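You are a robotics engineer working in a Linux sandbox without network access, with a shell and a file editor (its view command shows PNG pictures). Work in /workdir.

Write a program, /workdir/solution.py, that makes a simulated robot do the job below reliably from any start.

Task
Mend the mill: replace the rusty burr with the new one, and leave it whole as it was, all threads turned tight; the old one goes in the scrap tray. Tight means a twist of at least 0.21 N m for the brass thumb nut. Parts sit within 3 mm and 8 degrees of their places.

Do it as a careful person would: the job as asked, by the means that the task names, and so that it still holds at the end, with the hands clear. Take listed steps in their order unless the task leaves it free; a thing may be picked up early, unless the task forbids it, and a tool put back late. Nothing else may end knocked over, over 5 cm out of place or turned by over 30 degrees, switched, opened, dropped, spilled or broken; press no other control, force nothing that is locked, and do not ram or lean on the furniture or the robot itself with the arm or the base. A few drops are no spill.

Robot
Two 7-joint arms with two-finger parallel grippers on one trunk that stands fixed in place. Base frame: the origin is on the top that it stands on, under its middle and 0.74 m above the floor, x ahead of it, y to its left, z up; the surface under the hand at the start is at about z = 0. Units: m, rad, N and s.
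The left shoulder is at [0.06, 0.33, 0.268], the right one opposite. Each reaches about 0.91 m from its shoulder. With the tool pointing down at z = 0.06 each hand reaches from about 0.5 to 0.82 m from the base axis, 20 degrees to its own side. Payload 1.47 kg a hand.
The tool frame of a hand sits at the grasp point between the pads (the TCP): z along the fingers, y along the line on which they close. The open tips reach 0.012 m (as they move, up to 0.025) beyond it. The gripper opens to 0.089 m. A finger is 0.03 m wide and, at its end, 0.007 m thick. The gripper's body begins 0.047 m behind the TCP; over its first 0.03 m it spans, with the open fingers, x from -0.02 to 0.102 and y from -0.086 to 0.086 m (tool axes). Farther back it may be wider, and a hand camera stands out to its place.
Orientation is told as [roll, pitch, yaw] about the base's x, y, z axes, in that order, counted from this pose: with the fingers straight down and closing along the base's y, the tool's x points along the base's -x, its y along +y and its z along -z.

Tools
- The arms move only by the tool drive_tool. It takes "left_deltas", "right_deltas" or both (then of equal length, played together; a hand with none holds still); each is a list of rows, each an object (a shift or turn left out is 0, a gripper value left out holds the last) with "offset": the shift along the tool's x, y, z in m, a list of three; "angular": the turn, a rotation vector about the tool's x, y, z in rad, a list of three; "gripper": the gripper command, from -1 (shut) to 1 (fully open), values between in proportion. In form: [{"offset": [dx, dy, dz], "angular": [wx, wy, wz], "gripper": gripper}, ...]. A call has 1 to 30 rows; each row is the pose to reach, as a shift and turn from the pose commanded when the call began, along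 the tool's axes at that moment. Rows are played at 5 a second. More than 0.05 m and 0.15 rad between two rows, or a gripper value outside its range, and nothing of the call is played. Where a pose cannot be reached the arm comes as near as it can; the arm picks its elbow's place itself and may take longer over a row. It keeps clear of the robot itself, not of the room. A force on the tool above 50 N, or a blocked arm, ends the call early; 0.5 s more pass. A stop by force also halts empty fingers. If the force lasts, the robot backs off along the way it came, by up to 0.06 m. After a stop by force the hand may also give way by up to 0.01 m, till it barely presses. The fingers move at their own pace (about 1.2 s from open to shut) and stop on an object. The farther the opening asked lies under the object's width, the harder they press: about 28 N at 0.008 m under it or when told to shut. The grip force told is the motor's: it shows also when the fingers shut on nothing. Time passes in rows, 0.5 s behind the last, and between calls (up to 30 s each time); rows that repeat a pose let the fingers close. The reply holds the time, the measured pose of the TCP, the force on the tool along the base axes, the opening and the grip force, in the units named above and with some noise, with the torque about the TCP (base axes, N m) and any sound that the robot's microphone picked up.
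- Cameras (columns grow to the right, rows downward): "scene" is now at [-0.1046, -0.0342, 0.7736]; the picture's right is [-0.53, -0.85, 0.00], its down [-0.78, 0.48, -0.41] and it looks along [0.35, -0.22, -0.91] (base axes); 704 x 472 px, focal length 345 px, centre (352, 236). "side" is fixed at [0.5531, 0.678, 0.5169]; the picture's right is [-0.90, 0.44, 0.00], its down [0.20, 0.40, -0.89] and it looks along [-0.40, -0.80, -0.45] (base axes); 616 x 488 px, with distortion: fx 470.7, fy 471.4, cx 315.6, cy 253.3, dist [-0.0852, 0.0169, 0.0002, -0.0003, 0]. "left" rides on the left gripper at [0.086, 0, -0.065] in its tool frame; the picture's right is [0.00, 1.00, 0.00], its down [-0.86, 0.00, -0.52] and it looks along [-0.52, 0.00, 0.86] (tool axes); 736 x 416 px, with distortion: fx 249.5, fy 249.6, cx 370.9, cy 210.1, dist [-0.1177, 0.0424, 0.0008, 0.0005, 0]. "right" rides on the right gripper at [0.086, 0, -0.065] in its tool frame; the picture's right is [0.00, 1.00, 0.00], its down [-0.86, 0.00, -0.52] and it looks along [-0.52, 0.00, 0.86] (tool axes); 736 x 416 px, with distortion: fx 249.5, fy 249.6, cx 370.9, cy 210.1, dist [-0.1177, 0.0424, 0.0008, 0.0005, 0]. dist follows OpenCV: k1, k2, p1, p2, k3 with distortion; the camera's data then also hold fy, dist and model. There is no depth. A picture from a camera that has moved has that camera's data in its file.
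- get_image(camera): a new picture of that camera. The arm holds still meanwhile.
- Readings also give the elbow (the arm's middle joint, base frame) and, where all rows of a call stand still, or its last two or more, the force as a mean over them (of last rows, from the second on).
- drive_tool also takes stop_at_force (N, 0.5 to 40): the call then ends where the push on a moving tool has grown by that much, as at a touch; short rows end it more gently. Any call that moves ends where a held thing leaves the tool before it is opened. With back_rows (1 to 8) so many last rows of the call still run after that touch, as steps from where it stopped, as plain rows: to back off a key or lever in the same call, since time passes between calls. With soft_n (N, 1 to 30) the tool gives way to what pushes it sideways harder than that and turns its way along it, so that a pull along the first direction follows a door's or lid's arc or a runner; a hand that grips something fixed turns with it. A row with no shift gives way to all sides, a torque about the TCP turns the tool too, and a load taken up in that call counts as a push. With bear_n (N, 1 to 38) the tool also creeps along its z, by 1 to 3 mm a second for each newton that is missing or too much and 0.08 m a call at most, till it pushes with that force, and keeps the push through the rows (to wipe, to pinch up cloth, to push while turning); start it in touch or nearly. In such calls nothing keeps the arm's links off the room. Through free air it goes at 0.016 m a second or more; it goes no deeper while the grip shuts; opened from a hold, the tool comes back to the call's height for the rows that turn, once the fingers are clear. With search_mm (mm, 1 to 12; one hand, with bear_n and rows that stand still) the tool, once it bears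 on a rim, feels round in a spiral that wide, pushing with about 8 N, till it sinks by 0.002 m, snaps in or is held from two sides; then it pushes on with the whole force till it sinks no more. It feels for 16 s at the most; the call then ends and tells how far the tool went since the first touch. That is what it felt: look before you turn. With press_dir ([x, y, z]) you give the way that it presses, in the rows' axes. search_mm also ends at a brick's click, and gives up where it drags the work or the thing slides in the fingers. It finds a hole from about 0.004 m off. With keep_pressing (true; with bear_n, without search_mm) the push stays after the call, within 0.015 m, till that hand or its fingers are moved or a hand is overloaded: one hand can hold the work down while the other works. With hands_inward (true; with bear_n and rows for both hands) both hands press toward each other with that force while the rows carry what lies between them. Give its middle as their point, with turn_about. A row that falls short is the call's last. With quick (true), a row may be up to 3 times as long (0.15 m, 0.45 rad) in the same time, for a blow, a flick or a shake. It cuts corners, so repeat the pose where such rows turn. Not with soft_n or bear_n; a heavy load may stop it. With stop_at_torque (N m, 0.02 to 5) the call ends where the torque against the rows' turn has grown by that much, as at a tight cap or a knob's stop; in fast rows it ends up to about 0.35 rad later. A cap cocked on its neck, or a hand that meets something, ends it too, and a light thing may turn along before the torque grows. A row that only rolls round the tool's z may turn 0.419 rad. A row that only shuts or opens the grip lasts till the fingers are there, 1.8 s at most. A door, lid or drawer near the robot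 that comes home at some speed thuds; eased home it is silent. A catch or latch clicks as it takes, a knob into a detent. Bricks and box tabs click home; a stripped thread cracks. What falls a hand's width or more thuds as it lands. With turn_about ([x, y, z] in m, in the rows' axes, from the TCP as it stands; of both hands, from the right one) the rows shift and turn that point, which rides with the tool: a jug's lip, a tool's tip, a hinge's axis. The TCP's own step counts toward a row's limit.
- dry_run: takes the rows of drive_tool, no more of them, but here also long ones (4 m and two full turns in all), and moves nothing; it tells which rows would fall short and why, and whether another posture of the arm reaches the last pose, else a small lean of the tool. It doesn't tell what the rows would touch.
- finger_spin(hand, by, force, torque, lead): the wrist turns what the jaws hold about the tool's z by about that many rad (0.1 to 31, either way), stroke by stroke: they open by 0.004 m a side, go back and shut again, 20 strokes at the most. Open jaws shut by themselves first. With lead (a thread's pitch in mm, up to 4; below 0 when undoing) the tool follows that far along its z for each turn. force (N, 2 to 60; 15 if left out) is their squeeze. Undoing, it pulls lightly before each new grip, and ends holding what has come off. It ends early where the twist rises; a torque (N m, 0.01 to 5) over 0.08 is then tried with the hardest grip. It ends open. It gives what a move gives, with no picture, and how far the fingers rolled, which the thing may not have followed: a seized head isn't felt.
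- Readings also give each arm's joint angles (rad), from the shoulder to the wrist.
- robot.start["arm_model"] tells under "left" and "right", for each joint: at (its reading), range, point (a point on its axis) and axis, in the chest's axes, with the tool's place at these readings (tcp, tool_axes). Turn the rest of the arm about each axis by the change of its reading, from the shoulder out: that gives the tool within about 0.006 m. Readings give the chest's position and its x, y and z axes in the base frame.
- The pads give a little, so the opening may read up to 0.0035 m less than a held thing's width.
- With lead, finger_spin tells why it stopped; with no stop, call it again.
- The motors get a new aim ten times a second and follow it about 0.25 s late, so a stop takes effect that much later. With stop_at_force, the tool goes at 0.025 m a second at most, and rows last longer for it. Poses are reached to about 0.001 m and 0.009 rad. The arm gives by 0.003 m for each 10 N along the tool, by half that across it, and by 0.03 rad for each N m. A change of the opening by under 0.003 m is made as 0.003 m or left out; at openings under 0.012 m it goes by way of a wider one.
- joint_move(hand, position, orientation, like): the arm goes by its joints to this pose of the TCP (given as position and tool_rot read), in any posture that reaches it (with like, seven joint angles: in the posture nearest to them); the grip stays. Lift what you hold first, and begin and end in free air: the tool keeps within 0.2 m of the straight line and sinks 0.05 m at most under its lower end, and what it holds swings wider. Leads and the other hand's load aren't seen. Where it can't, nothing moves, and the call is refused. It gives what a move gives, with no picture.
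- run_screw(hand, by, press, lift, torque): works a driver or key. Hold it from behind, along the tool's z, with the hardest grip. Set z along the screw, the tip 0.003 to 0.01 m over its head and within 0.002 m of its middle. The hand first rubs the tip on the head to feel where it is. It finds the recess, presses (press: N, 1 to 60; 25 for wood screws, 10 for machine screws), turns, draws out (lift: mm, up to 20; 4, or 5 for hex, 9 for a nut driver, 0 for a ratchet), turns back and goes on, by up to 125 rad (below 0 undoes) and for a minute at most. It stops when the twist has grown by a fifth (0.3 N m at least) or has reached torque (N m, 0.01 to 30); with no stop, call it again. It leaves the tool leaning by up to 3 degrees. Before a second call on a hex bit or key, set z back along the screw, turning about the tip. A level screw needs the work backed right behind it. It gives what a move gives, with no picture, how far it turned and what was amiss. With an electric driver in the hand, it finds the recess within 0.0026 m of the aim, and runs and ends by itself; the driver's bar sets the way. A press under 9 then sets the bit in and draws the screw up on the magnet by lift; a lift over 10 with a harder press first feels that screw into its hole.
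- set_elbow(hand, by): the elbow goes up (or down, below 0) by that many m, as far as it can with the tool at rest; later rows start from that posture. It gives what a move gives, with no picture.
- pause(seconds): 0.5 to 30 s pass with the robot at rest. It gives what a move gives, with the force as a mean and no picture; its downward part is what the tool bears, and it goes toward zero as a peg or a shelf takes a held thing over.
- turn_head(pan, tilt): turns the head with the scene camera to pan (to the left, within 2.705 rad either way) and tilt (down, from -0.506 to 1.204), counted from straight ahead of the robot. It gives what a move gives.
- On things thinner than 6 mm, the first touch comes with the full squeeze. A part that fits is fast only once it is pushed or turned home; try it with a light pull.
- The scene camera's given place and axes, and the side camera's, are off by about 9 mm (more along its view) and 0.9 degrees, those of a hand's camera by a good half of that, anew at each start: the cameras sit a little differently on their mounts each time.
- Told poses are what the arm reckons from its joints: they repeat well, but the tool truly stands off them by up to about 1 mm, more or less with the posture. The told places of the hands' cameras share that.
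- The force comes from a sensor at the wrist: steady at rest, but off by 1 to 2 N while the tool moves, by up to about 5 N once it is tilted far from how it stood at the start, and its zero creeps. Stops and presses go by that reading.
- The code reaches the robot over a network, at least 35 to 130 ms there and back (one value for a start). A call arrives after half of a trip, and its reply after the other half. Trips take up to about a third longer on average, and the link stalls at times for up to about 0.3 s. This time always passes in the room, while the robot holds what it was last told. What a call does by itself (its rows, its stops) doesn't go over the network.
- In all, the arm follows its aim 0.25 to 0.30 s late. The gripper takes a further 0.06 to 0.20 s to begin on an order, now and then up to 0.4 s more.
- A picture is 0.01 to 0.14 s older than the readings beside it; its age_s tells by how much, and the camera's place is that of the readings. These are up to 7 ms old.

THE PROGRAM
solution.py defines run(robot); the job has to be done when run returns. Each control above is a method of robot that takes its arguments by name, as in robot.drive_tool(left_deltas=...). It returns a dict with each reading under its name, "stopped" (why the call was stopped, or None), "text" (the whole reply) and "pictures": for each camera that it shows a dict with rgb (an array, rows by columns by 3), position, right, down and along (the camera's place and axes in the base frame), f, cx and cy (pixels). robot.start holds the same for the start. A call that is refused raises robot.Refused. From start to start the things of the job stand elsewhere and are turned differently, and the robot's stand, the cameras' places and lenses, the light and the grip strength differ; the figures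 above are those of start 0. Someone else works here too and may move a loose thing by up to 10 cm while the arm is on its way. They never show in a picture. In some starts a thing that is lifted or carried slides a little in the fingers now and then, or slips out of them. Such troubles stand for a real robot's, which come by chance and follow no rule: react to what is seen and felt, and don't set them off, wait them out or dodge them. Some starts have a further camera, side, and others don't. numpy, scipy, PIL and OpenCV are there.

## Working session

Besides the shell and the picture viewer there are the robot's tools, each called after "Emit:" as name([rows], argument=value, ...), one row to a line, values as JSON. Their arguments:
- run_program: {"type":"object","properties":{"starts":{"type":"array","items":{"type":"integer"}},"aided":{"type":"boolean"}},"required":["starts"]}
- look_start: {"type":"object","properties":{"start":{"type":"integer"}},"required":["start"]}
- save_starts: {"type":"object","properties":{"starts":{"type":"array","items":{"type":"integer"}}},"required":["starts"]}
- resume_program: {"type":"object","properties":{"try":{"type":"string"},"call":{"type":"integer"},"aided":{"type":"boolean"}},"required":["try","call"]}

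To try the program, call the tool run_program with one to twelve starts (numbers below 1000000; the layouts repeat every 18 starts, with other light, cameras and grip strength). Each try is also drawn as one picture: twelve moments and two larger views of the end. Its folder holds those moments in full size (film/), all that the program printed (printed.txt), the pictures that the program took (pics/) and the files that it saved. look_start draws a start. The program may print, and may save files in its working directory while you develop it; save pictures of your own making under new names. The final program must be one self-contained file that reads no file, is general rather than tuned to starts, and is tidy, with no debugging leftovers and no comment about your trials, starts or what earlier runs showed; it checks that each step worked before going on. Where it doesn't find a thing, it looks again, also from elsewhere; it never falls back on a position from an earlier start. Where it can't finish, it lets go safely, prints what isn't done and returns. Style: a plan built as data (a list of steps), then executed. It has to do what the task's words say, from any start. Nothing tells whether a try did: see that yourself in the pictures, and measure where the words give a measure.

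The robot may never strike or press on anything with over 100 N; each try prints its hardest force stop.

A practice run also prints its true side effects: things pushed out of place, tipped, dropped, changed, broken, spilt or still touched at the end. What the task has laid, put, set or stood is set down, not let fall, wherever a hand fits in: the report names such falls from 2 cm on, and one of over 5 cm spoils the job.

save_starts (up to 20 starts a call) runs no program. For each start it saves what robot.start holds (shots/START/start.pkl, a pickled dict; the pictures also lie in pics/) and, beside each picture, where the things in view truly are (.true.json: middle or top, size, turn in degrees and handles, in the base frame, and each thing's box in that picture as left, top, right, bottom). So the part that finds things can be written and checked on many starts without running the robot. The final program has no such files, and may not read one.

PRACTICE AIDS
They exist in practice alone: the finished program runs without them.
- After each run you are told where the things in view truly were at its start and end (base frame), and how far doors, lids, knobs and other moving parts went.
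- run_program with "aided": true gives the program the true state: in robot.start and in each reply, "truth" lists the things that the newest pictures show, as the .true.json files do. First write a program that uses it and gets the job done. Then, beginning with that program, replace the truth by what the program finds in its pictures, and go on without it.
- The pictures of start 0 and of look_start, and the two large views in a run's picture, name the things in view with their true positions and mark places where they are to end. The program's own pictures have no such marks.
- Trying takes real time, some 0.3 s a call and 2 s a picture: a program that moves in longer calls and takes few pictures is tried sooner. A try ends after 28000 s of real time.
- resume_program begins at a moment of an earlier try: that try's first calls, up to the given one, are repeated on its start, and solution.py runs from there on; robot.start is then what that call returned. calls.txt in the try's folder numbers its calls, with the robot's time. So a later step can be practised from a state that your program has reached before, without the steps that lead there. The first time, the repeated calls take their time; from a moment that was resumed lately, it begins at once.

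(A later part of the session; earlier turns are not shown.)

```bash
cd /workdir; cut -c1-150 runs/013_start0/log.txt | grep -v "set_jaws" | awk 'NR<=45 || /== lay_aside crank/{f=1} /== screw_on/{f=0} NR<=45||f' | awk 'NR<=45 || 1' | sed -n '1,45p;95,260p' | cut -c1-130
```

```text
[0] == park_left_arm
[1]   #1 line/0 p(377.3,-523.8,396.5) tw-2.60 ln(0.00,0.00) F(0.1,-0.2,0.0) Tz0.0 w88.8 q3=0.4 
[6]   #2 travel/0 p(377.3,-523.8,396.4) tw-2.60 ln(0.00,0.00) F(0.1,0.0,-0.1) Tz-0.01 w88.8 q3=0.4 
[6] == survey
[7]   #3 line/1 p(377.4,-523.7,396.4) tw-2.60 ln(0.00,0.00) F(0.0,0.1,-0.1) Tz0.0 w88.8 q3=0.4 
[10]   #4 straighten/0 p(400.2,-250.1,379.8) tw-0.20 ln(0.00,-0.00) F(0.0,0.1,0.0) Tz0.0 w88.8 q3=0.0 
[11]   #6 travel/1 p(399.4,-249.6,379.8) tw-0.20 ln(-0.00,0.00) F(0.2,-0.3,0.2) Tz0.0 w88.8 q3=0.0 
[11]   #7 pic 1 views_from
[13]   #9 travel/7 p(359.5,-500.4,381.1) tw0.00 ln(0.00,0.01) F(0.1,0.0,0.0) Tz0.0 w88.8 q3=-0.3 
[13]   #10 pic 2 views_from
[18]   #12 travel/18 p(360.9,50.6,375.5) tw-0.60 ln(-0.01,0.01) F(0.3,0.0,-0.1) Tz0.0 w88.8 q3=0.4 
[18]   #13 pic 3 views_from
[25]   #15 travel/22 p(185.6,-77.1,308.4) tw2.00 ln(0.00,-0.01) F(0.0,0.2,-0.2) Tz-0.01 w49.9 q3=0.1 
[25]   #16 pic 4 survey
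[29]   #17 travel/16 p(197.9,-70.5,240.6) tw0.00 ln(0.00,0.00) F(-0.1,-0.1,-0.1) Tz0.0 w49.9 q3=0.5 
[29]   #18 pic 5 survey
[33]   #19 travel/16 p(199.2,-70.6,205.2) tw-2.00 ln(-0.00,0.00) F(0.3,0.1,-0.3) Tz0.0 w49.9 q3=0.8 
[33]   #20 pic 6 survey
[33]     recognise scrap tray (240,-491,0) y91 t0 credit 0.41 0.9s
[40]   #22 line/2 p(199.8,-70.2,261.2) tw-2.00 ln(-0.00,0.00) F(0.1,0.2,-0.1) Tz-0.01 w49.9 q3=0.7 
[44]   #23 travel/14 p(245.9,-497.0,321.0) tw-0.79 ln(0.00,0.00) F(0.6,-0.1,0.0) Tz0.0 w49.9 q3=-0.1 
[44]   #24 pic 7 views_from
[46]   #26 travel/7 p(246.9,-495.9,322.0) tw-0.00 ln(0.00,-0.00) F(0.2,-0.2,-0.1) Tz0.0 w49.9 q3=-0.2 
[46]   #27 pic 8 views_from
[48]   #29 travel/7 p(247.3,-495.2,321.3) tw0.79 ln(-0.00,-0.01) F(0.2,0.0,-0.3) Tz0.0 w49.9 q3=-0.4 
[48]   #30 pic 9 views_from
[48]     recognise scrap tray (240,-491,0) y90 t0 err(0.1,-0.5,-0.5,0.0,0.0) credit 0.49 0.9s
[48]     recognise new burr (274,-231,8) y7 t156 err(3.1,-9.2,-46.6,-9.7,155.9) credit 0.51 6.0s
[48]     mill (198,-71,0) y-46 t0 err(-0.2,0.3,0.0,0.6,0.0) (88.1,-4.0,-60.5)
[48] == lay_aside thumb nut
[67]   #33 travel/14 p(197.1,-71.0,302.1) tw-0.06 ln(0.00,0.00) F(0.4,0.0,-0.1) Tz-0.01 w46.7 q3=0.4 
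[67]   #34 pic 10 confirm
[67]     track thumb nut (197,-71,151) y-41 t3 err(-0.9,-0.5,-2.2,0.0,3.0) credit 0.74 0.1s
[71]   #35 touch/17 p(197.7,-71.3,217.2) tw-0.06 ln(0.00,0.00) F(0.0,-0.1,0.0) Tz0.0 w46.7 q3=0.5 
[71]   #36 pic 11 confirm
[71]     track thumb nut (197,-72,152) y-42 t1 err(-0.9,-0.4,-1.0,0.0,1.2) credit 0.76 0.1s
[73]   #37 touch/8 p(197.0,-71.6,179.1) tw-0.06 ln(0.00,-0.01) F(0.0,0.1,0.3) Tz0.0 w46.7 q3=0.5 
[73]   #38 pic 12 confirm
[73]     track thumb nut (197,-71,153) y-44 t1 err(-0.5,-0.2,-0.4,0.0,0.9) credit 0.69 0.2s
[74]   #39 touch/1 p(197.7,-70.7,180.6) tw-0.06 ln(0.00,-0.01) F(0.3,-0.1,-0.2) Tz0.0 w46.7 q3=0.5 
[77]   #41 touch/3 p(197.9,-70.8,180.5) tw-0.05 ln(-0.00,-0.01) F(1.1,1.0,0.0) Tz-0.1 w28.8 q3=0.5 S 3: the force on the tool chan
[78]   #42 line/1 p(197.9,-70.8,180.5) tw-0.06 ln(0.00,-0.01) F(1.5,1.8,1.4) Tz0.2 w28.8 q3=0.5 
[81]   #44 roll/7 p(197.3,-71.8,179.4) tw-2.71 ln(-0.00,0.00) F(0.1,-0.1,-0.1) Tz0.0 w40.0 q3=0.9 
[82]   #45 line/1 p(197.5,-71.5,179.6) tw-2.71 ln(0.00,0.00) F(0.0,-0.1,-0.1) Tz-0.01 w40.0 q3=0.9 
[86]   #47 roll/10 p(198.1,-71.2,179.8) tw-2.51 ln(-0.00,0.00) F(-1.6,-1.7,2.0) Tz0.02 w28.8 q3=0.9 
[198]   #112 travel/10 p(197.7,-70.6,287.2) tw1.25 ln(-0.00,0.00) F(0.4,0.3,-0.1) Tz-0.01 w50.4 q3=0.0 
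[198]   #113 pic 15 confirm
[198]     track crank (197,-70,142) y-46 t6 err(-1.0,1.0,0.8,-0.4,0.1) credit 0.69 0.2s
[202]   #114 touch/16 p(197.8,-70.2,208.4) tw1.25 ln(-0.00,0.01) F(0.2,0.4,-0.1) Tz0.0 w50.4 q3=0.0 
[202]   #115 pic 16 confirm
[202]     track crank (197,-70,141) y-47 t6 err(-1.2,0.7,0.0,-0.5,-0.0) credit 0.61 0.2s
[205]   #116 touch/9 p(197.8,-70.4,167.7) tw1.25 ln(-0.00,0.01) F(0.5,0.3,-0.1) Tz0.0 w50.4 q3=0.0 
[205]   #117 pic 17 confirm
[205]     track crank (198,-71,141) y-46 t6 err(-0.8,0.5,-0.0,-0.4,-0.2) credit 0.45 0.2s
[206]   #118 touch/1 p(197.9,-70.3,168.1) tw1.25 ln(-0.00,0.00) F(0.2,0.3,0.1) Tz-0.01 w50.4 q3=0.0 
[209]   #120 touch/7 p(197.7,-70.5,202.2) tw1.25 ln(-0.00,0.00) F(0.3,0.2,-1.5) Tz-0.01 w33.3 q3=0.0 
[209]   #121 pic 18 set_down
[209]     track crank (199,-72,174) y-46 t6 err(0.2,-0.7,-0.8,-0.4,-0.3) credit 0.53 0.1s
[209]   #122 dry right hand would fall short: row 10, 11, 12, 13, 14, 15 (row 10: joint 2, 7 at its end (1 is at the shoulder); sh
[209]   #123 dry right hand would fall short: row 10, 11, 12, 13, 14 (row 10: joint 2, 7 at its end (1 is at the shoulder); short 
[211]   #125 line/2 p(197.6,-70.5,259.7) tw1.25 ln(0.00,0.01) F(0.7,0.2,-1.3) Tz-0.01 w33.3 q3=0.0 
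[216]   #126 travel/24 p(474.4,-303.4,259.4) tw-0.58 ln(0.06,0.08) F(0.3,0.4,-1.4) Tz0.01 w33.3 q3=-0.2 
[217]   #127 travel/1 p(480.8,-320.2,259.4) tw-0.66 ln(0.07,0.08) F(0.3,0.2,-1.2) Tz0.0 w33.3 q3=-0.2 
[218]   #128 line/3 p(480.5,-320.4,147.9) tw-0.65 ln(0.07,0.08) F(0.1,0.4,-1.5) Tz0.0 w33.3 q3=-0.2 
[220]   #129 line/3 p(473.8,-315.3,58.7) tw-0.67 ln(0.07,0.08) F(0.5,0.3,-1.2) Tz0.0 w33.3 q3=-0.2 
[223]   #130 touch/16 p(474.0,-314.9,26.6) tw-0.67 ln(0.07,0.08) F(0.1,0.3,0.8) Tz0.01 w33.3 q3=-0.3 S 13: the force on the tool c
[226]   #132 release/6 p(480.3,-320.2,145.9) tw-0.66 ln(0.07,0.08) F(0.3,0.3,-0.5) Tz0.0 w50.9 q3=-0.3 
[226]   #133 pic 19 confirm
[226]     track crank (472,-313,0) y144 t0 err(0.3,-0.6,0.0,-0.1,0.0) credit 0.74 0.2s
[226] == scrap rusty burr
[230]   #136 line/3 p(480.2,-320.0,239.3) tw-0.65 ln(0.07,0.08) F(0.4,0.5,-0.4) Tz0.0 w40.8 q3=-0.3 
[234]   #137 travel/15 p(198.5,-68.1,268.7) tw-0.06 ln(-0.00,0.01) F(0.5,0.3,-0.4) Tz-0.01 w40.8 q3=0.1 
[234]   #138 pic 20 confirm
[234]     track rusty burr (199,-71,95) y-54 t2 err(0.2,0.6,0.7,-8.1,2.4) credit 0.35 0.1s
[238]   #139 touch/16 p(198.6,-69.5,190.8) tw-0.06 ln(0.00,0.00) F(0.4,0.3,-0.1) Tz-0.01 w40.8 q3=0.2 
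[238]   #140 pic 21 confirm
[238]     track rusty burr (199,-73,98) y-59 t5 err(0.4,0.6,3.3,-13.0,5.3) credit 0.29 0.2s
[240]   #141 touch/8 p(199.0,-69.1,153.4) tw-0.06 ln(0.00,0.00) F(0.6,0.3,-0.1) Tz0.0 w40.8 q3=0.2 
[240]   #142 pic 22 confirm
[240]     track rusty burr (198,-70,95) y-48 t1 err(0.2,1.4,0.6,-1.9,0.5) credit 0.33 0.2s
[242]   #143 touch/1 p(199.0,-69.2,151.4) tw-0.06 ln(0.00,0.00) F(0.5,0.4,0.0) Tz0.0 w40.8 q3=0.2 
[247]   #145 touch/16 p(198.5,-69.5,230.8) tw-0.06 ln(0.00,0.00) F(0.5,0.5,-2.3) Tz-0.01 w23.2 q3=0.1 
[248]   #146 line/1 p(198.7,-69.4,259.9) tw-0.06 ln(0.00,0.00) F(0.7,0.6,-1.6) Tz-0.01 w23.2 q3=0.1 
[252]   #147 travel/14 p(239.5,-490.1,259.3) tw-0.00 ln(-0.00,-0.00) F(0.7,0.4,-2.3) Tz-0.01 w23.2 q3=-0.4 
[254]   #148 line/3 p(239.8,-490.9,180.0) tw0.00 ln(0.00,-0.00) F(0.4,0.3,-2.2) Tz-0.01 w23.2 q3=-0.5 
[254]   #149 pic 23 confirm
[254]     track scrap tray (240,-491,0) y90 t0 err(0.1,-1.1,-0.5,0.5,0.0) credit 0.51 0.1s
[254]   #150 pic 24 set_down
[254]     track rusty burr (238,-489,122) y-148 t0 err(0.4,0.5,-0.2,0.2,0.1) credit 0.51 0.1s
[255]   #152 travel/1 p(240.8,-492.8,181.9) tw0.00 ln(0.00,-0.00) F(0.5,0.6,-2.1) Tz-0.01 w23.2 q3=-0.5 
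[256]   #153 line/3 p(241.2,-492.9,92.2) tw0.00 ln(0.00,-0.00) F(0.5,0.5,-1.9) Tz-0.01 w23.2 q3=-0.7 
[260]   #154 touch/16 p(241.7,-492.9,61.2) tw0.00 ln(-0.00,-0.00) F(-0.7,1.5,2.5) Tz0.02 w22.7 q3=-0.8 S 13: the force on the tool
[263]   #156 release/6 p(240.7,-492.7,181.7) tw0.00 ln(0.00,-0.00) F(0.5,0.2,-0.3) Tz-0.02 w40.3 q3=-0.5 
[263]   #157 pic 25 confirm
[263]     track rusty burr (240,-491,4) y-149 t0 err(0.1,0.5,-0.5,-0.3,0.0) credit 0.47 0.1s
[263] == seat_burr new burr
[267]   #160 travel/7 p(278.8,-247.0,116.7) tw-1.62 ln(-0.00,-0.00) F(0.6,0.3,-0.2) Tz-0.01 w40.3 q3=0.1 
[267]   #161 pic 26 confirm
[267]     track new burr (273,-233,8) y21 t156 err(5.3,-9.8,-46.6,4.1,155.9) credit 0.18 0.1s
[267] !! setback: the new burr is not where it was
[270]   #164 travel/7 p(288.4,-225.4,138.4) tw-0.80 ln(0.00,-0.00) F(0.7,0.6,-0.1) Tz-0.01 w58.4 q3=-0.1 
[270]   #165 pic 27 views_from
[272]   #167 travel/7 p(286.2,-225.1,138.9) tw-0.00 ln(0.00,-0.00) F(0.8,0.3,-0.3) Tz-0.01 w58.4 q3=-0.2 
[272]   #168 pic 28 views_from
[275]   #170 travel/7 p(286.5,-225.0,138.9) tw0.80 ln(0.00,-0.00) F(0.8,0.3,-0.3) Tz-0.01 w58.4 q3=-0.4 
[275]   #171 pic 29 views_from
[275]     recognise new burr (274,-233,-0) y17 t0 err(-0.1,0.3,-0.5,-0.1,0.2) credit 0.68 5.5s
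[286]   #174 travel/6 p(273.1,-232.5,176.9) tw0.12 ln(-0.00,-0.00) F(0.7,0.6,-0.2) Tz0.0 w40.3 q3=-0.2 
[286]   #175 pic 30 confirm
[286]     track new burr (274,-233,-0) y16 t0 err(0.2,0.4,-0.5,-1.0,0.2) credit 0.72 0.1s
[291]   #176 touch/17 p(274.4,-232.8,95.4) tw0.13 ln(0.01,0.00) F(0.7,0.5,-0.1) Tz0.0 w40.3 q3=-0.3 
[291]   #177 pic 31 confirm
[291]     track new burr (274,-233,-0) y17 t0 err(0.3,0.5,-0.5,-0.3,0.2) credit 0.66 0.2s
[293]   #178 touch/9 p(273.9,-232.9,55.7) tw0.13 ln(0.01,0.00) F(0.8,0.4,0.0) Tz0.0 w40.3 q3=-0.3 
[293]   #179 pic 32 confirm
[293]     track new burr (274,-233,-0) y17 t0 err(-0.1,0.4,-0.5,0.5,0.2) credit 0.52 0.2s
[294]   #180 touch/1 p(273.9,-232.9,55.8) tw0.13 ln(0.01,0.00) F(0.7,0.5,-0.2) Tz0.0 w40.3 q3=-0.3 
[298]   #182 touch/8 p(273.5,-232.8,95.5) tw0.13 ln(0.01,0.00) F(0.8,0.4,-2.0) Tz-0.01 w24.0 q3=-0.3 
[300]   #183 line/5 p(274.0,-233.0,259.5) tw0.13 ln(0.01,0.00) F(0.6,0.7,-1.8) Tz-0.01 w24.0 q3=-0.2 
[302]   #184 travel/8 p(198.0,-71.3,259.7) tw0.46 ln(0.01,0.01) F(0.9,0.5,-2.3) Tz0.0 w24.0 q3=-0.1 
[303]   #185 line/1 p(198.4,-71.0,233.1) tw0.46 ln(0.01,0.00) F(0.8,0.6,-1.9) Tz-0.01 w24.0 q3=-0.1 
[303]   #186 pic 33 hover
[303]     track new burr (198,-71,177) y74 t0 err(0.1,-0.0,0.7,0.0,0.1) credit 0.56 0.2s
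[303]     track mill (198,-70,0) y-46 t0 err(0.0,0.7,0.0,-0.4,0.0) credit 0.61 0.1s
[304]   #187 line/1 p(198.5,-70.9,233.1) tw0.46 ln(0.01,0.00) F(0.7,0.5,-1.9) Tz-0.01 w24.0 q3=-0.1 
[311]   #188 touch/30 p(197.9,-70.6,150.0) tw0.46 ln(0.01,0.01) F(0.9,0.6,-1.8) Tz0.0 w24.0 q3=-0.1 S 30: the force on the tool ch
[315]   #190 release/7 p(199.1,-70.7,269.3) tw0.46 ln(0.01,0.01) F(0.5,0.6,0.1) Tz0.0 w41.6 q3=-0.0 
[316]   #191 line/2 p(198.9,-70.8,198.9) tw0.46 ln(0.01,0.01) F(0.7,0.5,-0.2) Tz-0.01 w41.6 q3=-0.0 
[316]   #192 pic 34 confirm
[316]     track new burr (197,-77,97) y72 t10 err(-0.6,-1.8,2.5,-2.4,10.0) credit 0.47 0.2s
[316] !! setback: the new burr is not in its place
[320]   #194 touch/9 p(199.2,-70.1,239.3) tw0.46 ln(0.01,0.00) F(0.9,0.5,-0.3) Tz-0.02 w59.5 q3=-0.0 
[323]   #197 travel/2 p(198.6,-55.4,272.2) tw0.41 ln(-0.06,0.13) F(0.9,0.9,-0.2) Tz-0.02 w40.3 q3=0.0 
[323]   #198 pic 35 confirm
[323]     track new burr (197,-77,97) y72 t10 err(-0.2,-2.2,2.5,-2.1,10.0) credit 0.53 0.1s
[327]   #199 touch/17 p(198.6,-68.0,192.7) tw0.43 ln(-0.06,0.13) F(0.7,0.4,-0.2) Tz-0.01 w40.3 q3=0.0 
[327]   #200 pic 36 confirm
[327]     track new burr (197,-76,97) y71 t10 err(-0.4,-0.9,2.5,-3.0,10.0) credit 0.42 0.2s
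[330]   #201 touch/9 p(198.5,-66.1,153.0) tw0.42 ln(-0.06,0.13) F(0.5,0.4,0.0) Tz-0.01 w40.3 q3=0.0 
[330]   #202 pic 37 confirm
[330]     track new burr (198,-69,94) y74 t0 err(-0.2,0.7,-0.1,-0.1,0.1) credit 0.44 0.2s
[331]   #203 touch/1 p(198.3,-66.1,150.9) tw0.42 ln(-0.06,0.13) F(0.7,0.5,0.0) Tz-0.02 w40.3 q3=0.0 
[337]   #205 touch/17 p(198.4,-65.6,231.5) tw0.42 ln(-0.06,0.13) F(0.9,0.5,-2.1) Tz-0.03 w24.0 q3=0.0 
[338]   #206 line/2 p(199.0,-54.2,310.2) tw0.41 ln(-0.06,0.13) F(0.8,0.5,-2.2) Tz-0.03 w24.0 q3=0.0 
[339]   #207 travel/2 p(198.6,-66.3,259.8) tw0.41 ln(-0.06,0.13) F(1.2,0.2,-1.9) Tz-0.04 w24.0 q3=0.0 
[340]   #208 line/1 p(198.4,-67.2,233.0) tw0.41 ln(-0.06,0.13) F(0.5,0.2,-1.9) Tz-0.02 w24.0 q3=0.0 
[340]   #209 pic 38 hover
[340]     track new burr (198,-72,176) y73 t1 err(0.0,0.5,-0.1,0.2,0.8) credit 0.57 0.2s
[340]     track mill (198,-70,0) y-47 t0 err(-0.0,0.7,0.0,-0.5,0.0) credit 0.71 0.1s
[341]   #210 line/1 p(198.2,-65.8,233.5) tw0.41 ln(-0.06,0.12) F(0.8,0.7,-2.0) Tz-0.03 w24.0 q3=0.0 
[347]   #211 touch/30 p(197.9,-66.2,150.4) tw0.41 ln(-0.06,0.12) F(0.8,0.5,-2.0) Tz-0.03 w24.0 q3=0.0 S 30: the force on the tool 
[351]   #213 release/7 p(199.2,-56.2,269.8) tw0.40 ln(-0.05,0.12) F(0.7,0.5,-0.1) Tz-0.02 w41.6 q3=0.0 
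[352]   #214 line/2 p(199.5,-55.8,200.2) tw0.40 ln(-0.05,0.13) F(0.8,0.5,0.0) Tz-0.01 w41.6 q3=0.0 
[352]   #215 pic 39 confirm
[352]     track new burr (198,-70,95) y73 t1 err(0.0,0.2,0.2,-0.1,0.8) credit 0.43 0.2s
[352] == seat_crank
[355]   #218 line/2 p(199.2,-56.1,260.2) tw0.40 ln(-0.05,0.12) F(0.7,0.4,0.0) Tz-0.02 w50.4 q3=0.0 
[359]   #219 travel/19 p(471.9,-312.2,260.8) tw-0.67 ln(-0.00,-0.00) F(1.0,0.4,0.0) Tz-0.02 w50.4 q3=-0.3 
[360]   #220 line/3 p(472.6,-312.7,146.7) tw-0.67 ln(-0.00,-0.00) F(0.9,0.6,-0.3) Tz0.0 w50.4 q3=-0.3 
[360]   #221 pic 40 confirm
[360]     track crank (472,-313,0) y144 t0 err(0.4,-0.5,0.0,-0.1,0.0) credit 0.77 0.2s
[364]   #222 touch/17 p(472.2,-312.5,66.3) tw-0.67 ln(0.00,0.00) F(0.8,0.6,-0.1) Tz-0.01 w50.4 q3=-0.3 
[364]   #223 pic 41 confirm
[364]     track crank (472,-313,0) y144 t0 err(0.2,-0.4,0.0,-0.1,0.0) credit 0.69 0.2s
[367]   #224 touch/9 p(472.6,-312.0,26.6) tw-0.67 ln(0.00,0.01) F(0.9,0.6,0.4) Tz0.0 w50.4 q3=-0.4 
[367]   #225 pic 42 confirm
[367]     track crank (472,-313,0) y144 t0 err(0.4,-0.7,0.0,0.0,0.0) credit 0.51 0.1s
[368]   #226 touch/1 p(471.7,-312.7,26.7) tw-0.67 ln(-0.00,-0.00) F(0.8,0.3,0.1) Tz-0.01 w50.4 q3=-0.4 
[372]   #228 touch/8 p(471.8,-313.3,67.3) tw-0.67 ln(-0.00,-0.00) F(1.0,0.0,-1.1) Tz0.0 w33.3 q3=-0.4 
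[374]   #229 line/5 p(470.0,-313.4,259.5) tw-0.67 ln(-0.00,-0.00) F(1.0,0.3,-1.2) Tz-0.01 w33.3 q3=-0.3 
[379]   #230 travel/22 p(212.9,-73.1,260.2) tw1.16 ln(0.00,-0.00) F(1.2,0.2,-1.1) Tz-0.01 w33.3 q3=-0.1 
[379]   #231 travel/1 p(198.6,-70.8,260.1) tw1.24 ln(-0.00,-0.00) F(0.8,0.3,-1.0) Tz0.0 w33.3 q3=-0.2 
[380]   #232 line/2 p(199.0,-70.4,204.0) tw1.24 ln(-0.00,-0.00) F(1.0,0.4,-0.7) Tz-0.01 w33.3 q3=-0.2 
[380]   #233 pic 43 hover
[380]     track crank (199,-70,177) y-47 t2 err(-0.0,0.5,-1.2,-0.2,2.1) credit 0.43 0.2s
[380]     track mill (198,-71,0) y-47 t0 err(-0.2,0.4,0.0,-0.5,0.0) credit 0.70 0.1s
[382]   #234 line/1 p(197.9,-70.0,204.4) tw1.23 ln(-0.04,0.01) F(0.8,0.5,-0.8) Tz-0.02 w33.3 q3=-0.1 
[384]   #235 touch/15 p(197.9,-70.0,177.2) tw1.23 ln(-0.04,0.01) F(0.9,0.5,-1.2) Tz-0.02 w33.3 q3=-0.1 S 12: the force on the tool
[391]   #236 lower/3 p(196.3,-70.9,166.8) tw1.22 ln(-0.05,0.01) F(1.8,0.1,0.7) Tz-0.02 w33.3 q3=-0.1 S 3: it sank and bears again,
[392]   #237 touch/2 p(196.4,-70.7,166.8) tw1.23 ln(-0.05,0.01) F(1.2,0.4,0.5) Tz-0.01 w33.3 q3=-0.1 S 2: the force on the tool ch
[395]   #239 release/7 p(193.1,-68.8,287.0) tw1.21 ln(-0.05,0.01) F(1.1,0.4,0.2) Tz-0.01 w50.9 q3=-0.1 
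[395]   #240 pic 44 confirm
[395]     track crank (196,-71,142) y-47 t5 err(-0.6,1.1,0.3,-0.5,0.3) credit 0.65 0.2s
```

```bash
cd /workdir; awk '/== screw_on/{f=1} f' runs/013_start9/log.txt | grep -v " pic " | cut -c1-135 | sed -n '12,30p;38,50p;85,112p'; echo; awk '/== tighten/{f=1} f' runs/013_start3/log.txt | grep -v " pic "| cut -c1-135 | sed -n '1,32p'; awk '/== tighten/{f=1} f' runs/013_start0/log.txt | grep -v " pic "| cut -c1-135 | sed -n '10,32p'
```

```text
[381]   #228 line/5 p(199.8,7.6,239.9) tw0.07 ln(0.00,0.00) F(-0.3,0.3,-0.7) Tz0.0 w29.6 q3=0.5 
[385]   #229 travel/16 p(217.7,-236.0,239.7) tw2.70 ln(-0.00,0.00) F(-0.3,-0.2,-0.6) Tz0.0 w29.6 q3=-0.2 
[386]   #230 line/1 p(217.5,-235.7,203.0) tw2.69 ln(-0.00,0.00) F(-0.1,0.3,-0.6) Tz0.0 w29.6 q3=-0.3 
[386]     track thumb nut (215,-236,179) y71 t5 err(-1.4,-0.0,1.0,0.0,5.0) credit 0.78 0.1s
[386]     track mill (218,-236,0) y-60 t0 err(-0.6,-0.4,-0.0,-0.4,0.0) credit 0.66 0.1s
[387]   #232 line/1 p(218.8,-236.3,201.4) tw2.72 ln(-0.04,-0.08) F(-0.2,-0.1,-0.3) Tz0.02 w29.6 q3=-0.2 
[389]   #233 touch/6 p(219.0,-235.9,191.2) tw2.72 ln(-0.04,-0.08) F(-0.4,0.0,0.6) Tz0.0 w29.6 q3=-0.2 S 6: the force on the tool change
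[391]   #234 screw_on/5 p(219.1,-235.9,191.2) tw2.72 ln(-0.04,-0.08) F(-0.7,-0.1,2.7) Tz0.01 w29.6 q3=-0.2 
[396]   #235 screw_on/20 p(218.7,-236.9,190.7) tw0.02 ln(0.01,0.08) F(0.9,2.3,2.5) Tz0.01 w29.6 q3=0.3 
[400]   #236 screw_on/20 p(218.1,-235.6,191.3) tw-2.68 ln(0.03,-0.09) F(-0.1,-2.1,4.1) Tz0.0 w29.6 q3=0.6 
[401]   #237 touch/3 p(218.1,-235.6,195.9) tw-2.68 ln(0.03,-0.09) F(0.2,0.2,-0.9) Tz0.0 w29.6 q3=0.6 
[401] !! setback: the thread does not take the thumb nut
[402]   #238 set_jaws/1 p(218.0,-235.7,195.8) tw-2.68 ln(0.03,-0.09) F(0.3,0.4,-1.0) Tz0.01 w29.6 q3=0.6 
[405]   #239 touch/9 p(218.6,-235.8,235.9) tw-2.68 ln(0.03,-0.09) F(-0.1,0.2,-0.7) Tz0.0 w29.6 q3=0.5 
[406]   #240 line/1 p(218.5,-235.6,239.2) tw-2.68 ln(0.03,-0.09) F(0.1,-0.1,-0.7) Tz-0.01 w29.6 q3=0.5 
[411]   #241 travel/22 p(218.7,-236.0,239.6) tw0.14 ln(-0.01,-0.08) F(0.4,0.3,-0.7) Tz0.0 w29.6 q3=0.1 
[415]   #242 travel/20 p(219.3,-236.7,239.3) tw2.71 ln(-0.04,-0.08) F(0.4,0.2,-0.7) Tz0.0 w29.6 q3=-0.4 
[416]   #243 line/1 p(218.3,-235.7,201.1) tw2.70 ln(-0.04,-0.08) F(-0.5,0.2,-0.9) Tz0.0 w29.6 q3=-0.4 
[416]     track thumb nut (218,-236,177) y71 t0 err(-2.3,0.2,1.2,0.0,-4.8) credit 0.82 0.1s
[431] !! setback: the thread does not take the thumb nut
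[432]   #251 set_jaws/1 p(218.1,-235.5,195.6) tw-2.69 ln(0.03,-0.09) F(0.1,0.3,-0.4) Tz0.01 w29.6 q3=0.5 
[435]   #252 touch/9 p(218.5,-235.6,235.4) tw-2.69 ln(0.03,-0.09) F(-0.4,0.4,-0.7) Tz-0.02 w29.6 q3=0.5 
[436]   #253 line/1 p(218.2,-235.6,239.3) tw-2.69 ln(0.03,-0.09) F(0.2,-0.1,-0.8) Tz0.0 w29.6 q3=0.4 
[441]   #254 travel/23 p(218.5,-235.5,239.3) tw0.19 ln(-0.01,-0.08) F(-0.1,0.1,-0.6) Tz0.0 w29.6 q3=-0.0 
[446]   #255 travel/20 p(218.6,-235.9,239.2) tw2.70 ln(-0.04,-0.08) F(0.5,0.0,-0.4) Tz0.0 w29.6 q3=-0.5 
[446]   #256 line/1 p(218.1,-235.3,200.3) tw2.70 ln(-0.05,-0.08) F(-0.2,0.4,-0.7) Tz-0.01 w29.6 q3=-0.5 
[446]     track thumb nut (217,-235,176) y71 t0 err(-1.5,0.6,1.4,0.0,-4.8) credit 0.80 0.1s
[446]     track mill (218,-236,0) y-60 t0 err(-0.7,0.0,-0.0,-0.3,0.0) credit 0.72 0.1s
[448]   #258 line/1 p(219.0,-237.0,201.8) tw2.71 ln(-0.04,-0.09) F(-0.1,0.3,-0.7) Tz0.0 w29.6 q3=-0.5 
[450]   #259 touch/6 p(219.5,-236.4,191.3) tw2.71 ln(-0.04,-0.09) F(-0.3,0.1,0.6) Tz-0.01 w29.6 q3=-0.5 S 6: the force on the tool chan
[451]   #260 screw_on/5 p(219.5,-236.4,191.3) tw2.71 ln(-0.04,-0.09) F(-0.1,0.4,0.7) Tz0.0 w29.6 q3=-0.5 
[456]   #261 screw_on/20 p(217.0,-236.2,191.0) tw-0.00 ln(0.00,0.09) F(-1.0,0.3,3.3) Tz0.01 w29.6 q3=-0.1 
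[533]   #294 roll/14 p(217.1,-235.9,186.1) tw2.71 ln(-0.00,-0.00) F(-0.3,-0.1,0.0) Tz0.0 w39.9 q3=-0.7 
[534]   #295 line/1 p(218.1,-236.4,185.8) tw2.71 ln(0.00,0.00) F(0.0,-0.1,0.5) Tz0.01 w39.9 q3=-0.7 
[535]   #296 set_jaws/1 p(218.4,-236.1,185.8) tw2.71 ln(-0.00,0.00) F(0.1,0.1,0.6) Tz0.01 w29.2 q3=-0.7 
[539]   #297 roll/14 p(218.6,-236.3,184.9) tw-2.70 ln(0.00,0.00) F(0.5,-0.8,0.0) Tz0.03 w29.2 q3=0.4 
[540]   #298 set_jaws/1 p(218.6,-236.3,184.9) tw-2.69 ln(0.00,0.00) F(-0.2,0.1,-0.1) Tz0.0 w39.7 q3=0.4 
[544]   #299 roll/14 p(217.8,-235.8,184.7) tw2.69 ln(0.01,-0.00) F(-0.7,0.0,0.0) Tz0.01 w39.7 q3=-0.7 
[544]   #300 line/1 p(219.1,-235.8,184.2) tw2.69 ln(-0.00,-0.00) F(-0.4,0.0,-0.1) Tz0.0 w39.7 q3=-0.7 
[546]   #301 set_jaws/1 p(219.1,-235.7,184.2) tw2.69 ln(-0.00,-0.00) F(-0.3,1.0,0.2) Tz0.0 w29.6 q3=-0.7 
[554]   #302 roll/30 p(218.0,-236.1,183.4) tw-0.83 ln(-0.00,0.00) F(-4.2,1.1,1.9) Tz0.04 w29.2 q3=0.0 
[558]   #303 roll/16 p(218.6,-236.1,183.1) tw-2.71 ln(-0.00,0.00) F(1.1,0.1,0.2) Tz-0.03 w29.2 q3=0.4 
[560]   #304 set_jaws/1 p(218.6,-236.1,183.0) tw-2.71 ln(-0.00,0.00) F(-0.4,0.2,0.4) Tz0.0 w39.7 q3=0.4 
[563]   #305 roll/14 p(218.6,-236.3,182.8) tw2.70 ln(-0.00,-0.00) F(-0.5,-0.7,0.3) Tz0.0 w39.7 q3=-0.7 
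[564]   #306 line/1 p(219.0,-236.1,184.1) tw2.70 ln(-0.01,0.00) F(-0.2,-0.1,0.1) Tz0.01 w39.7 q3=-0.7 
[565]   #307 set_jaws/1 p(219.0,-235.8,184.1) tw2.70 ln(-0.00,0.00) F(-0.2,2.0,0.3) Tz0.01 w30.0 q3=-0.7 
[573]   #308 roll/30 p(217.6,-235.8,182.9) tw-0.83 ln(-0.00,0.00) F(-4.4,1.1,1.4) Tz0.04 w29.6 q3=0.0 
[577]   #309 roll/16 p(218.8,-236.0,182.5) tw-2.69 ln(-0.00,0.00) F(0.6,0.5,0.4) Tz-0.01 w29.6 q3=0.4 
[578]   #310 set_jaws/1 p(218.8,-236.0,182.5) tw-2.69 ln(-0.00,0.00) F(0.3,0.4,0.1) Tz0.01 w39.9 q3=0.4 
[582]   #311 roll/14 p(219.1,-236.2,182.6) tw2.70 ln(-0.00,0.00) F(-0.3,0.0,0.3) Tz0.0 w39.9 q3=-0.7 
[583]   #312 line/1 p(218.0,-235.7,182.6) tw2.69 ln(-0.00,0.00) F(-0.3,0.3,0.2) Tz0.0 w39.9 q3=-0.7 
[584]   #313 set_jaws/1 p(218.1,-235.9,182.6) tw2.70 ln(-0.00,0.00) F(-0.2,-1.1,0.3) Tz0.03 w30.0 q3=-0.7 
[591]   #314 roll/30 p(218.1,-236.0,182.1) tw0.87 ln(-0.00,0.00) F(0.5,-0.1,0.5) Tz-0.11 w30.0 q3=-0.4 S 17: the torque grew by the amo
[592]   #315 set_jaws/1 p(218.1,-236.0,181.9) tw0.87 ln(-0.00,0.00) F(0.1,-0.2,0.7) Tz0.0 w50.0 q3=-0.4 
[593]   #316 line/1 p(218.2,-236.4,210.0) tw0.88 ln(-0.00,-0.00) F(0.0,0.0,0.5) Tz0.0 w50.0 q3=-0.3 
[593]     track thumb nut (218,-237,154) y-59 t1 err(-0.8,-0.4,-0.5,0.0,1.4) credit 0.78 0.1s
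[593] == tighten
[596]   #319 set_jaws/1 p(218.2,-236.5,209.7) tw0.88 ln(-0.00,0.00) F(-0.2,-0.1,0.9) Tz0.0 w47.3 q3=-0.3 
[597]   #320 line/1 p(218.5,-235.9,240.5) tw0.87 ln(-0.00,-0.00) F(0.2,0.0,0.3) Tz0.0 w47.3 q3=-0.3 
[599]   #321 travel/7 p(218.2,-236.5,300.8) tw0.01 ln(-0.00,-0.00) F(0.0,0.0,0.1) Tz0.0 w47.3 q3=-0.1 

[658] == tighten
[663]   #352 set_jaws/1 p(185.8,15.6,210.3) tw-1.15 ln(0.01,0.00) F(-0.6,0.3,0.4) Tz0.03 w47.6 q3=0.4 
[664]   #353 line/1 p(186.6,15.2,240.4) tw-1.15 ln(0.01,0.00) F(-0.6,0.6,0.1) Tz0.02 w47.6 q3=0.4 
[666]   #354 travel/9 p(187.5,15.2,300.7) tw-0.04 ln(-0.00,-0.00) F(-0.3,0.1,0.2) Tz0.01 w47.6 q3=0.2 
[666]     track thumb nut (188,16,154) y-97 t5 err(0.5,-0.0,0.1,0.0,5.1) credit 0.72 0.1s
[670]   #356 touch/17 p(187.2,14.7,219.4) tw-0.07 ln(0.00,0.00) F(-0.1,0.5,0.5) Tz0.03 w47.6 q3=0.3 
[670]     track thumb nut (187,14,153) y-99 t1 err(0.2,-0.5,-0.7,0.0,1.4) credit 0.77 0.1s
[673]   #358 touch/9 p(186.9,15.0,179.0) tw-0.07 ln(0.00,0.00) F(-0.6,0.2,0.4) Tz0.02 w47.6 q3=0.3 
[673]     track thumb nut (187,14,153) y-101 t1 err(-0.0,-0.6,-0.5,0.0,0.9) credit 0.74 0.1s
[674]   #360 touch/1 p(186.9,15.1,179.4) tw-0.07 ln(0.00,0.00) F(-0.4,0.2,0.6) Tz0.01 w47.6 q3=0.3 
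[676]   #361 set_jaws/1 p(186.9,14.7,179.5) tw-0.07 ln(0.00,0.00) F(0.9,-0.6,1.1) Tz0.0 w29.0 q3=0.3 
[677]   #362 set_jaws/1 p(186.9,14.7,179.4) tw-0.07 ln(0.00,0.00) F(-0.2,0.8,0.4) Tz0.02 w40.3 q3=0.3 
[678]   #363 roll/3 p(186.8,15.2,179.6) tw1.00 ln(0.00,-0.00) F(-0.2,0.5,0.3) Tz0.01 w40.3 q3=0.1 
[679]   #364 line/1 p(188.0,17.0,180.3) tw0.99 ln(0.00,0.00) F(-0.6,0.2,0.5) Tz0.01 w40.3 q3=0.2 
[681]   #365 set_jaws/1 p(186.7,16.1,180.1) tw0.99 ln(0.00,0.00) F(-3.2,-2.3,1.8) Tz0.01 w29.0 q3=0.2 
[685]   #366 roll/30 p(187.2,15.6,180.1) tw0.79 ln(-0.00,0.00) F(-1.5,-0.1,0.5) Tz-0.14 w28.7 q3=0.2 S 11: the torque grew by the amoun
[687]   #367 set_jaws/1 p(187.6,15.8,180.1) tw0.80 ln(-0.00,0.00) F(-0.4,0.4,0.4) Tz0.01 w39.9 q3=0.2 
[688]   #368 roll/1 p(187.6,15.8,180.1) tw1.00 ln(-0.00,0.00) F(-0.4,0.6,0.2) Tz0.02 w39.9 q3=0.2 
[688]   #369 line/1 p(188.3,16.5,181.1) tw1.01 ln(-0.00,0.00) F(-0.3,0.6,0.2) Tz0.02 w39.9 q3=0.2 
[690]   #370 set_jaws/1 p(187.2,15.8,180.8) tw1.00 ln(0.00,0.01) F(-2.8,-1.4,1.5) Tz-0.01 w30.1 q3=0.2 
[694]   #371 roll/30 p(187.3,15.6,180.3) tw0.79 ln(-0.00,0.00) F(-1.2,0.5,0.4) Tz-0.1 w28.7 q3=0.2 S 12: the torque grew by the amount 
[695]   #372 set_jaws/1 p(187.3,15.6,180.3) tw0.80 ln(-0.00,0.00) F(-0.4,0.4,0.3) Tz0.03 w39.9 q3=0.2 
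[696]   #373 roll/1 p(187.3,15.5,180.4) tw1.00 ln(-0.00,0.00) F(-0.5,0.6,0.5) Tz0.02 w39.9 q3=0.2 
[697]   #374 line/1 p(188.4,16.1,180.7) tw1.01 ln(0.00,0.00) F(-0.5,0.4,-0.2) Tz0.02 w39.9 q3=0.2 
[698]   #375 set_jaws/1 p(187.5,15.6,180.8) tw1.01 ln(0.00,0.00) F(-3.3,-1.7,1.6) Tz0.0 w30.1 q3=0.2 
[702]   #376 roll/30 p(187.7,15.2,180.4) tw0.79 ln(0.00,0.00) F(-1.0,1.5,0.3) Tz-0.04 w28.7 q3=0.2 S 12: the torque grew by the amount 
[703]   #377 set_jaws/1 p(187.8,15.2,180.3) tw0.80 ln(0.00,0.00) F(-0.1,0.4,0.4) Tz0.02 w39.9 q3=0.2 
[704]   #378 roll/1 p(187.7,15.1,180.3) tw1.00 ln(0.00,0.00) F(-0.7,0.5,0.1) Tz0.02 w39.9 q3=0.2 
[704]   #379 line/1 p(187.8,16.6,181.2) tw1.00 ln(0.00,0.00) F(-0.4,0.0,0.2) Tz0.03 w39.9 q3=0.2 
[706]   #380 set_jaws/1 p(187.0,16.0,181.0) tw1.00 ln(0.00,0.01) F(-2.6,-1.3,0.6) Tz0.02 w30.1 q3=0.2 
[710]   #381 roll/30 p(187.5,15.5,180.6) tw0.78 ln(0.00,-0.00) F(-1.6,0.0,0.2) Tz-0.09 w28.7 q3=0.2 S 12: the torque grew by the amount
[711]   #382 set_jaws/1 p(187.6,15.6,180.6) tw0.78 ln(0.00,-0.00) F(-0.4,0.5,0.2) Tz0.02 w39.9 q3=0.2 
[543]   #309 touch/1 p(198.4,-70.6,181.1) tw-0.57 ln(0.00,-0.00) F(0.7,0.0,-0.5) Tz0.0 w49.6 q3=0.3 
[544]   #310 set_jaws/1 p(198.4,-70.6,181.1) tw-0.57 ln(0.00,-0.00) F(0.7,-0.8,0.0) Tz-0.01 w29.1 q3=0.3 
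[545]   #311 set_jaws/1 p(198.4,-70.6,181.1) tw-0.57 ln(0.00,-0.00) F(0.6,0.0,-0.4) Tz0.0 w39.7 q3=0.3 
[547]   #312 roll/4 p(198.3,-70.8,180.9) tw1.00 ln(-0.00,0.00) F(0.5,0.1,-0.4) Tz-0.01 w39.7 q3=-0.1 
[548]   #313 line/1 p(198.2,-70.8,180.9) tw1.01 ln(0.00,0.00) F(0.6,0.2,-0.4) Tz0.0 w39.7 q3=-0.1 
[549]   #314 set_jaws/1 p(197.9,-71.0,180.9) tw1.01 ln(-0.00,0.00) F(-0.3,-0.5,-0.1) Tz0.0 w29.1 q3=-0.1 
[553]   #315 roll/30 p(197.9,-71.0,180.8) tw0.89 ln(0.00,0.00) F(1.0,0.1,-0.1) Tz-0.04 w29.1 q3=-0.0 S 7: the torque grew by the amount
[554]   #316 set_jaws/1 p(197.9,-71.0,180.8) tw0.89 ln(0.00,0.00) F(0.8,-0.1,-0.3) Tz0.0 w50.4 q3=-0.0 
[555]   #317 line/1 p(197.9,-71.2,219.8) tw0.89 ln(0.00,0.00) F(0.9,0.5,-0.5) Tz0.0 w50.4 q3=-0.0 
[555] == withdraw
[556]   #318 line/1 p(197.8,-71.5,240.1) tw0.89 ln(0.00,0.00) F(0.9,0.1,-0.4) Tz-0.01 w50.4 q3=-0.0 
[558]   #319 travel/7 p(197.6,-71.5,380.6) tw0.00 ln(0.00,-0.00) F(0.5,0.1,-0.4) Tz-0.01 w50.4 q3=0.1 
[558] !! The mill is mended.
```

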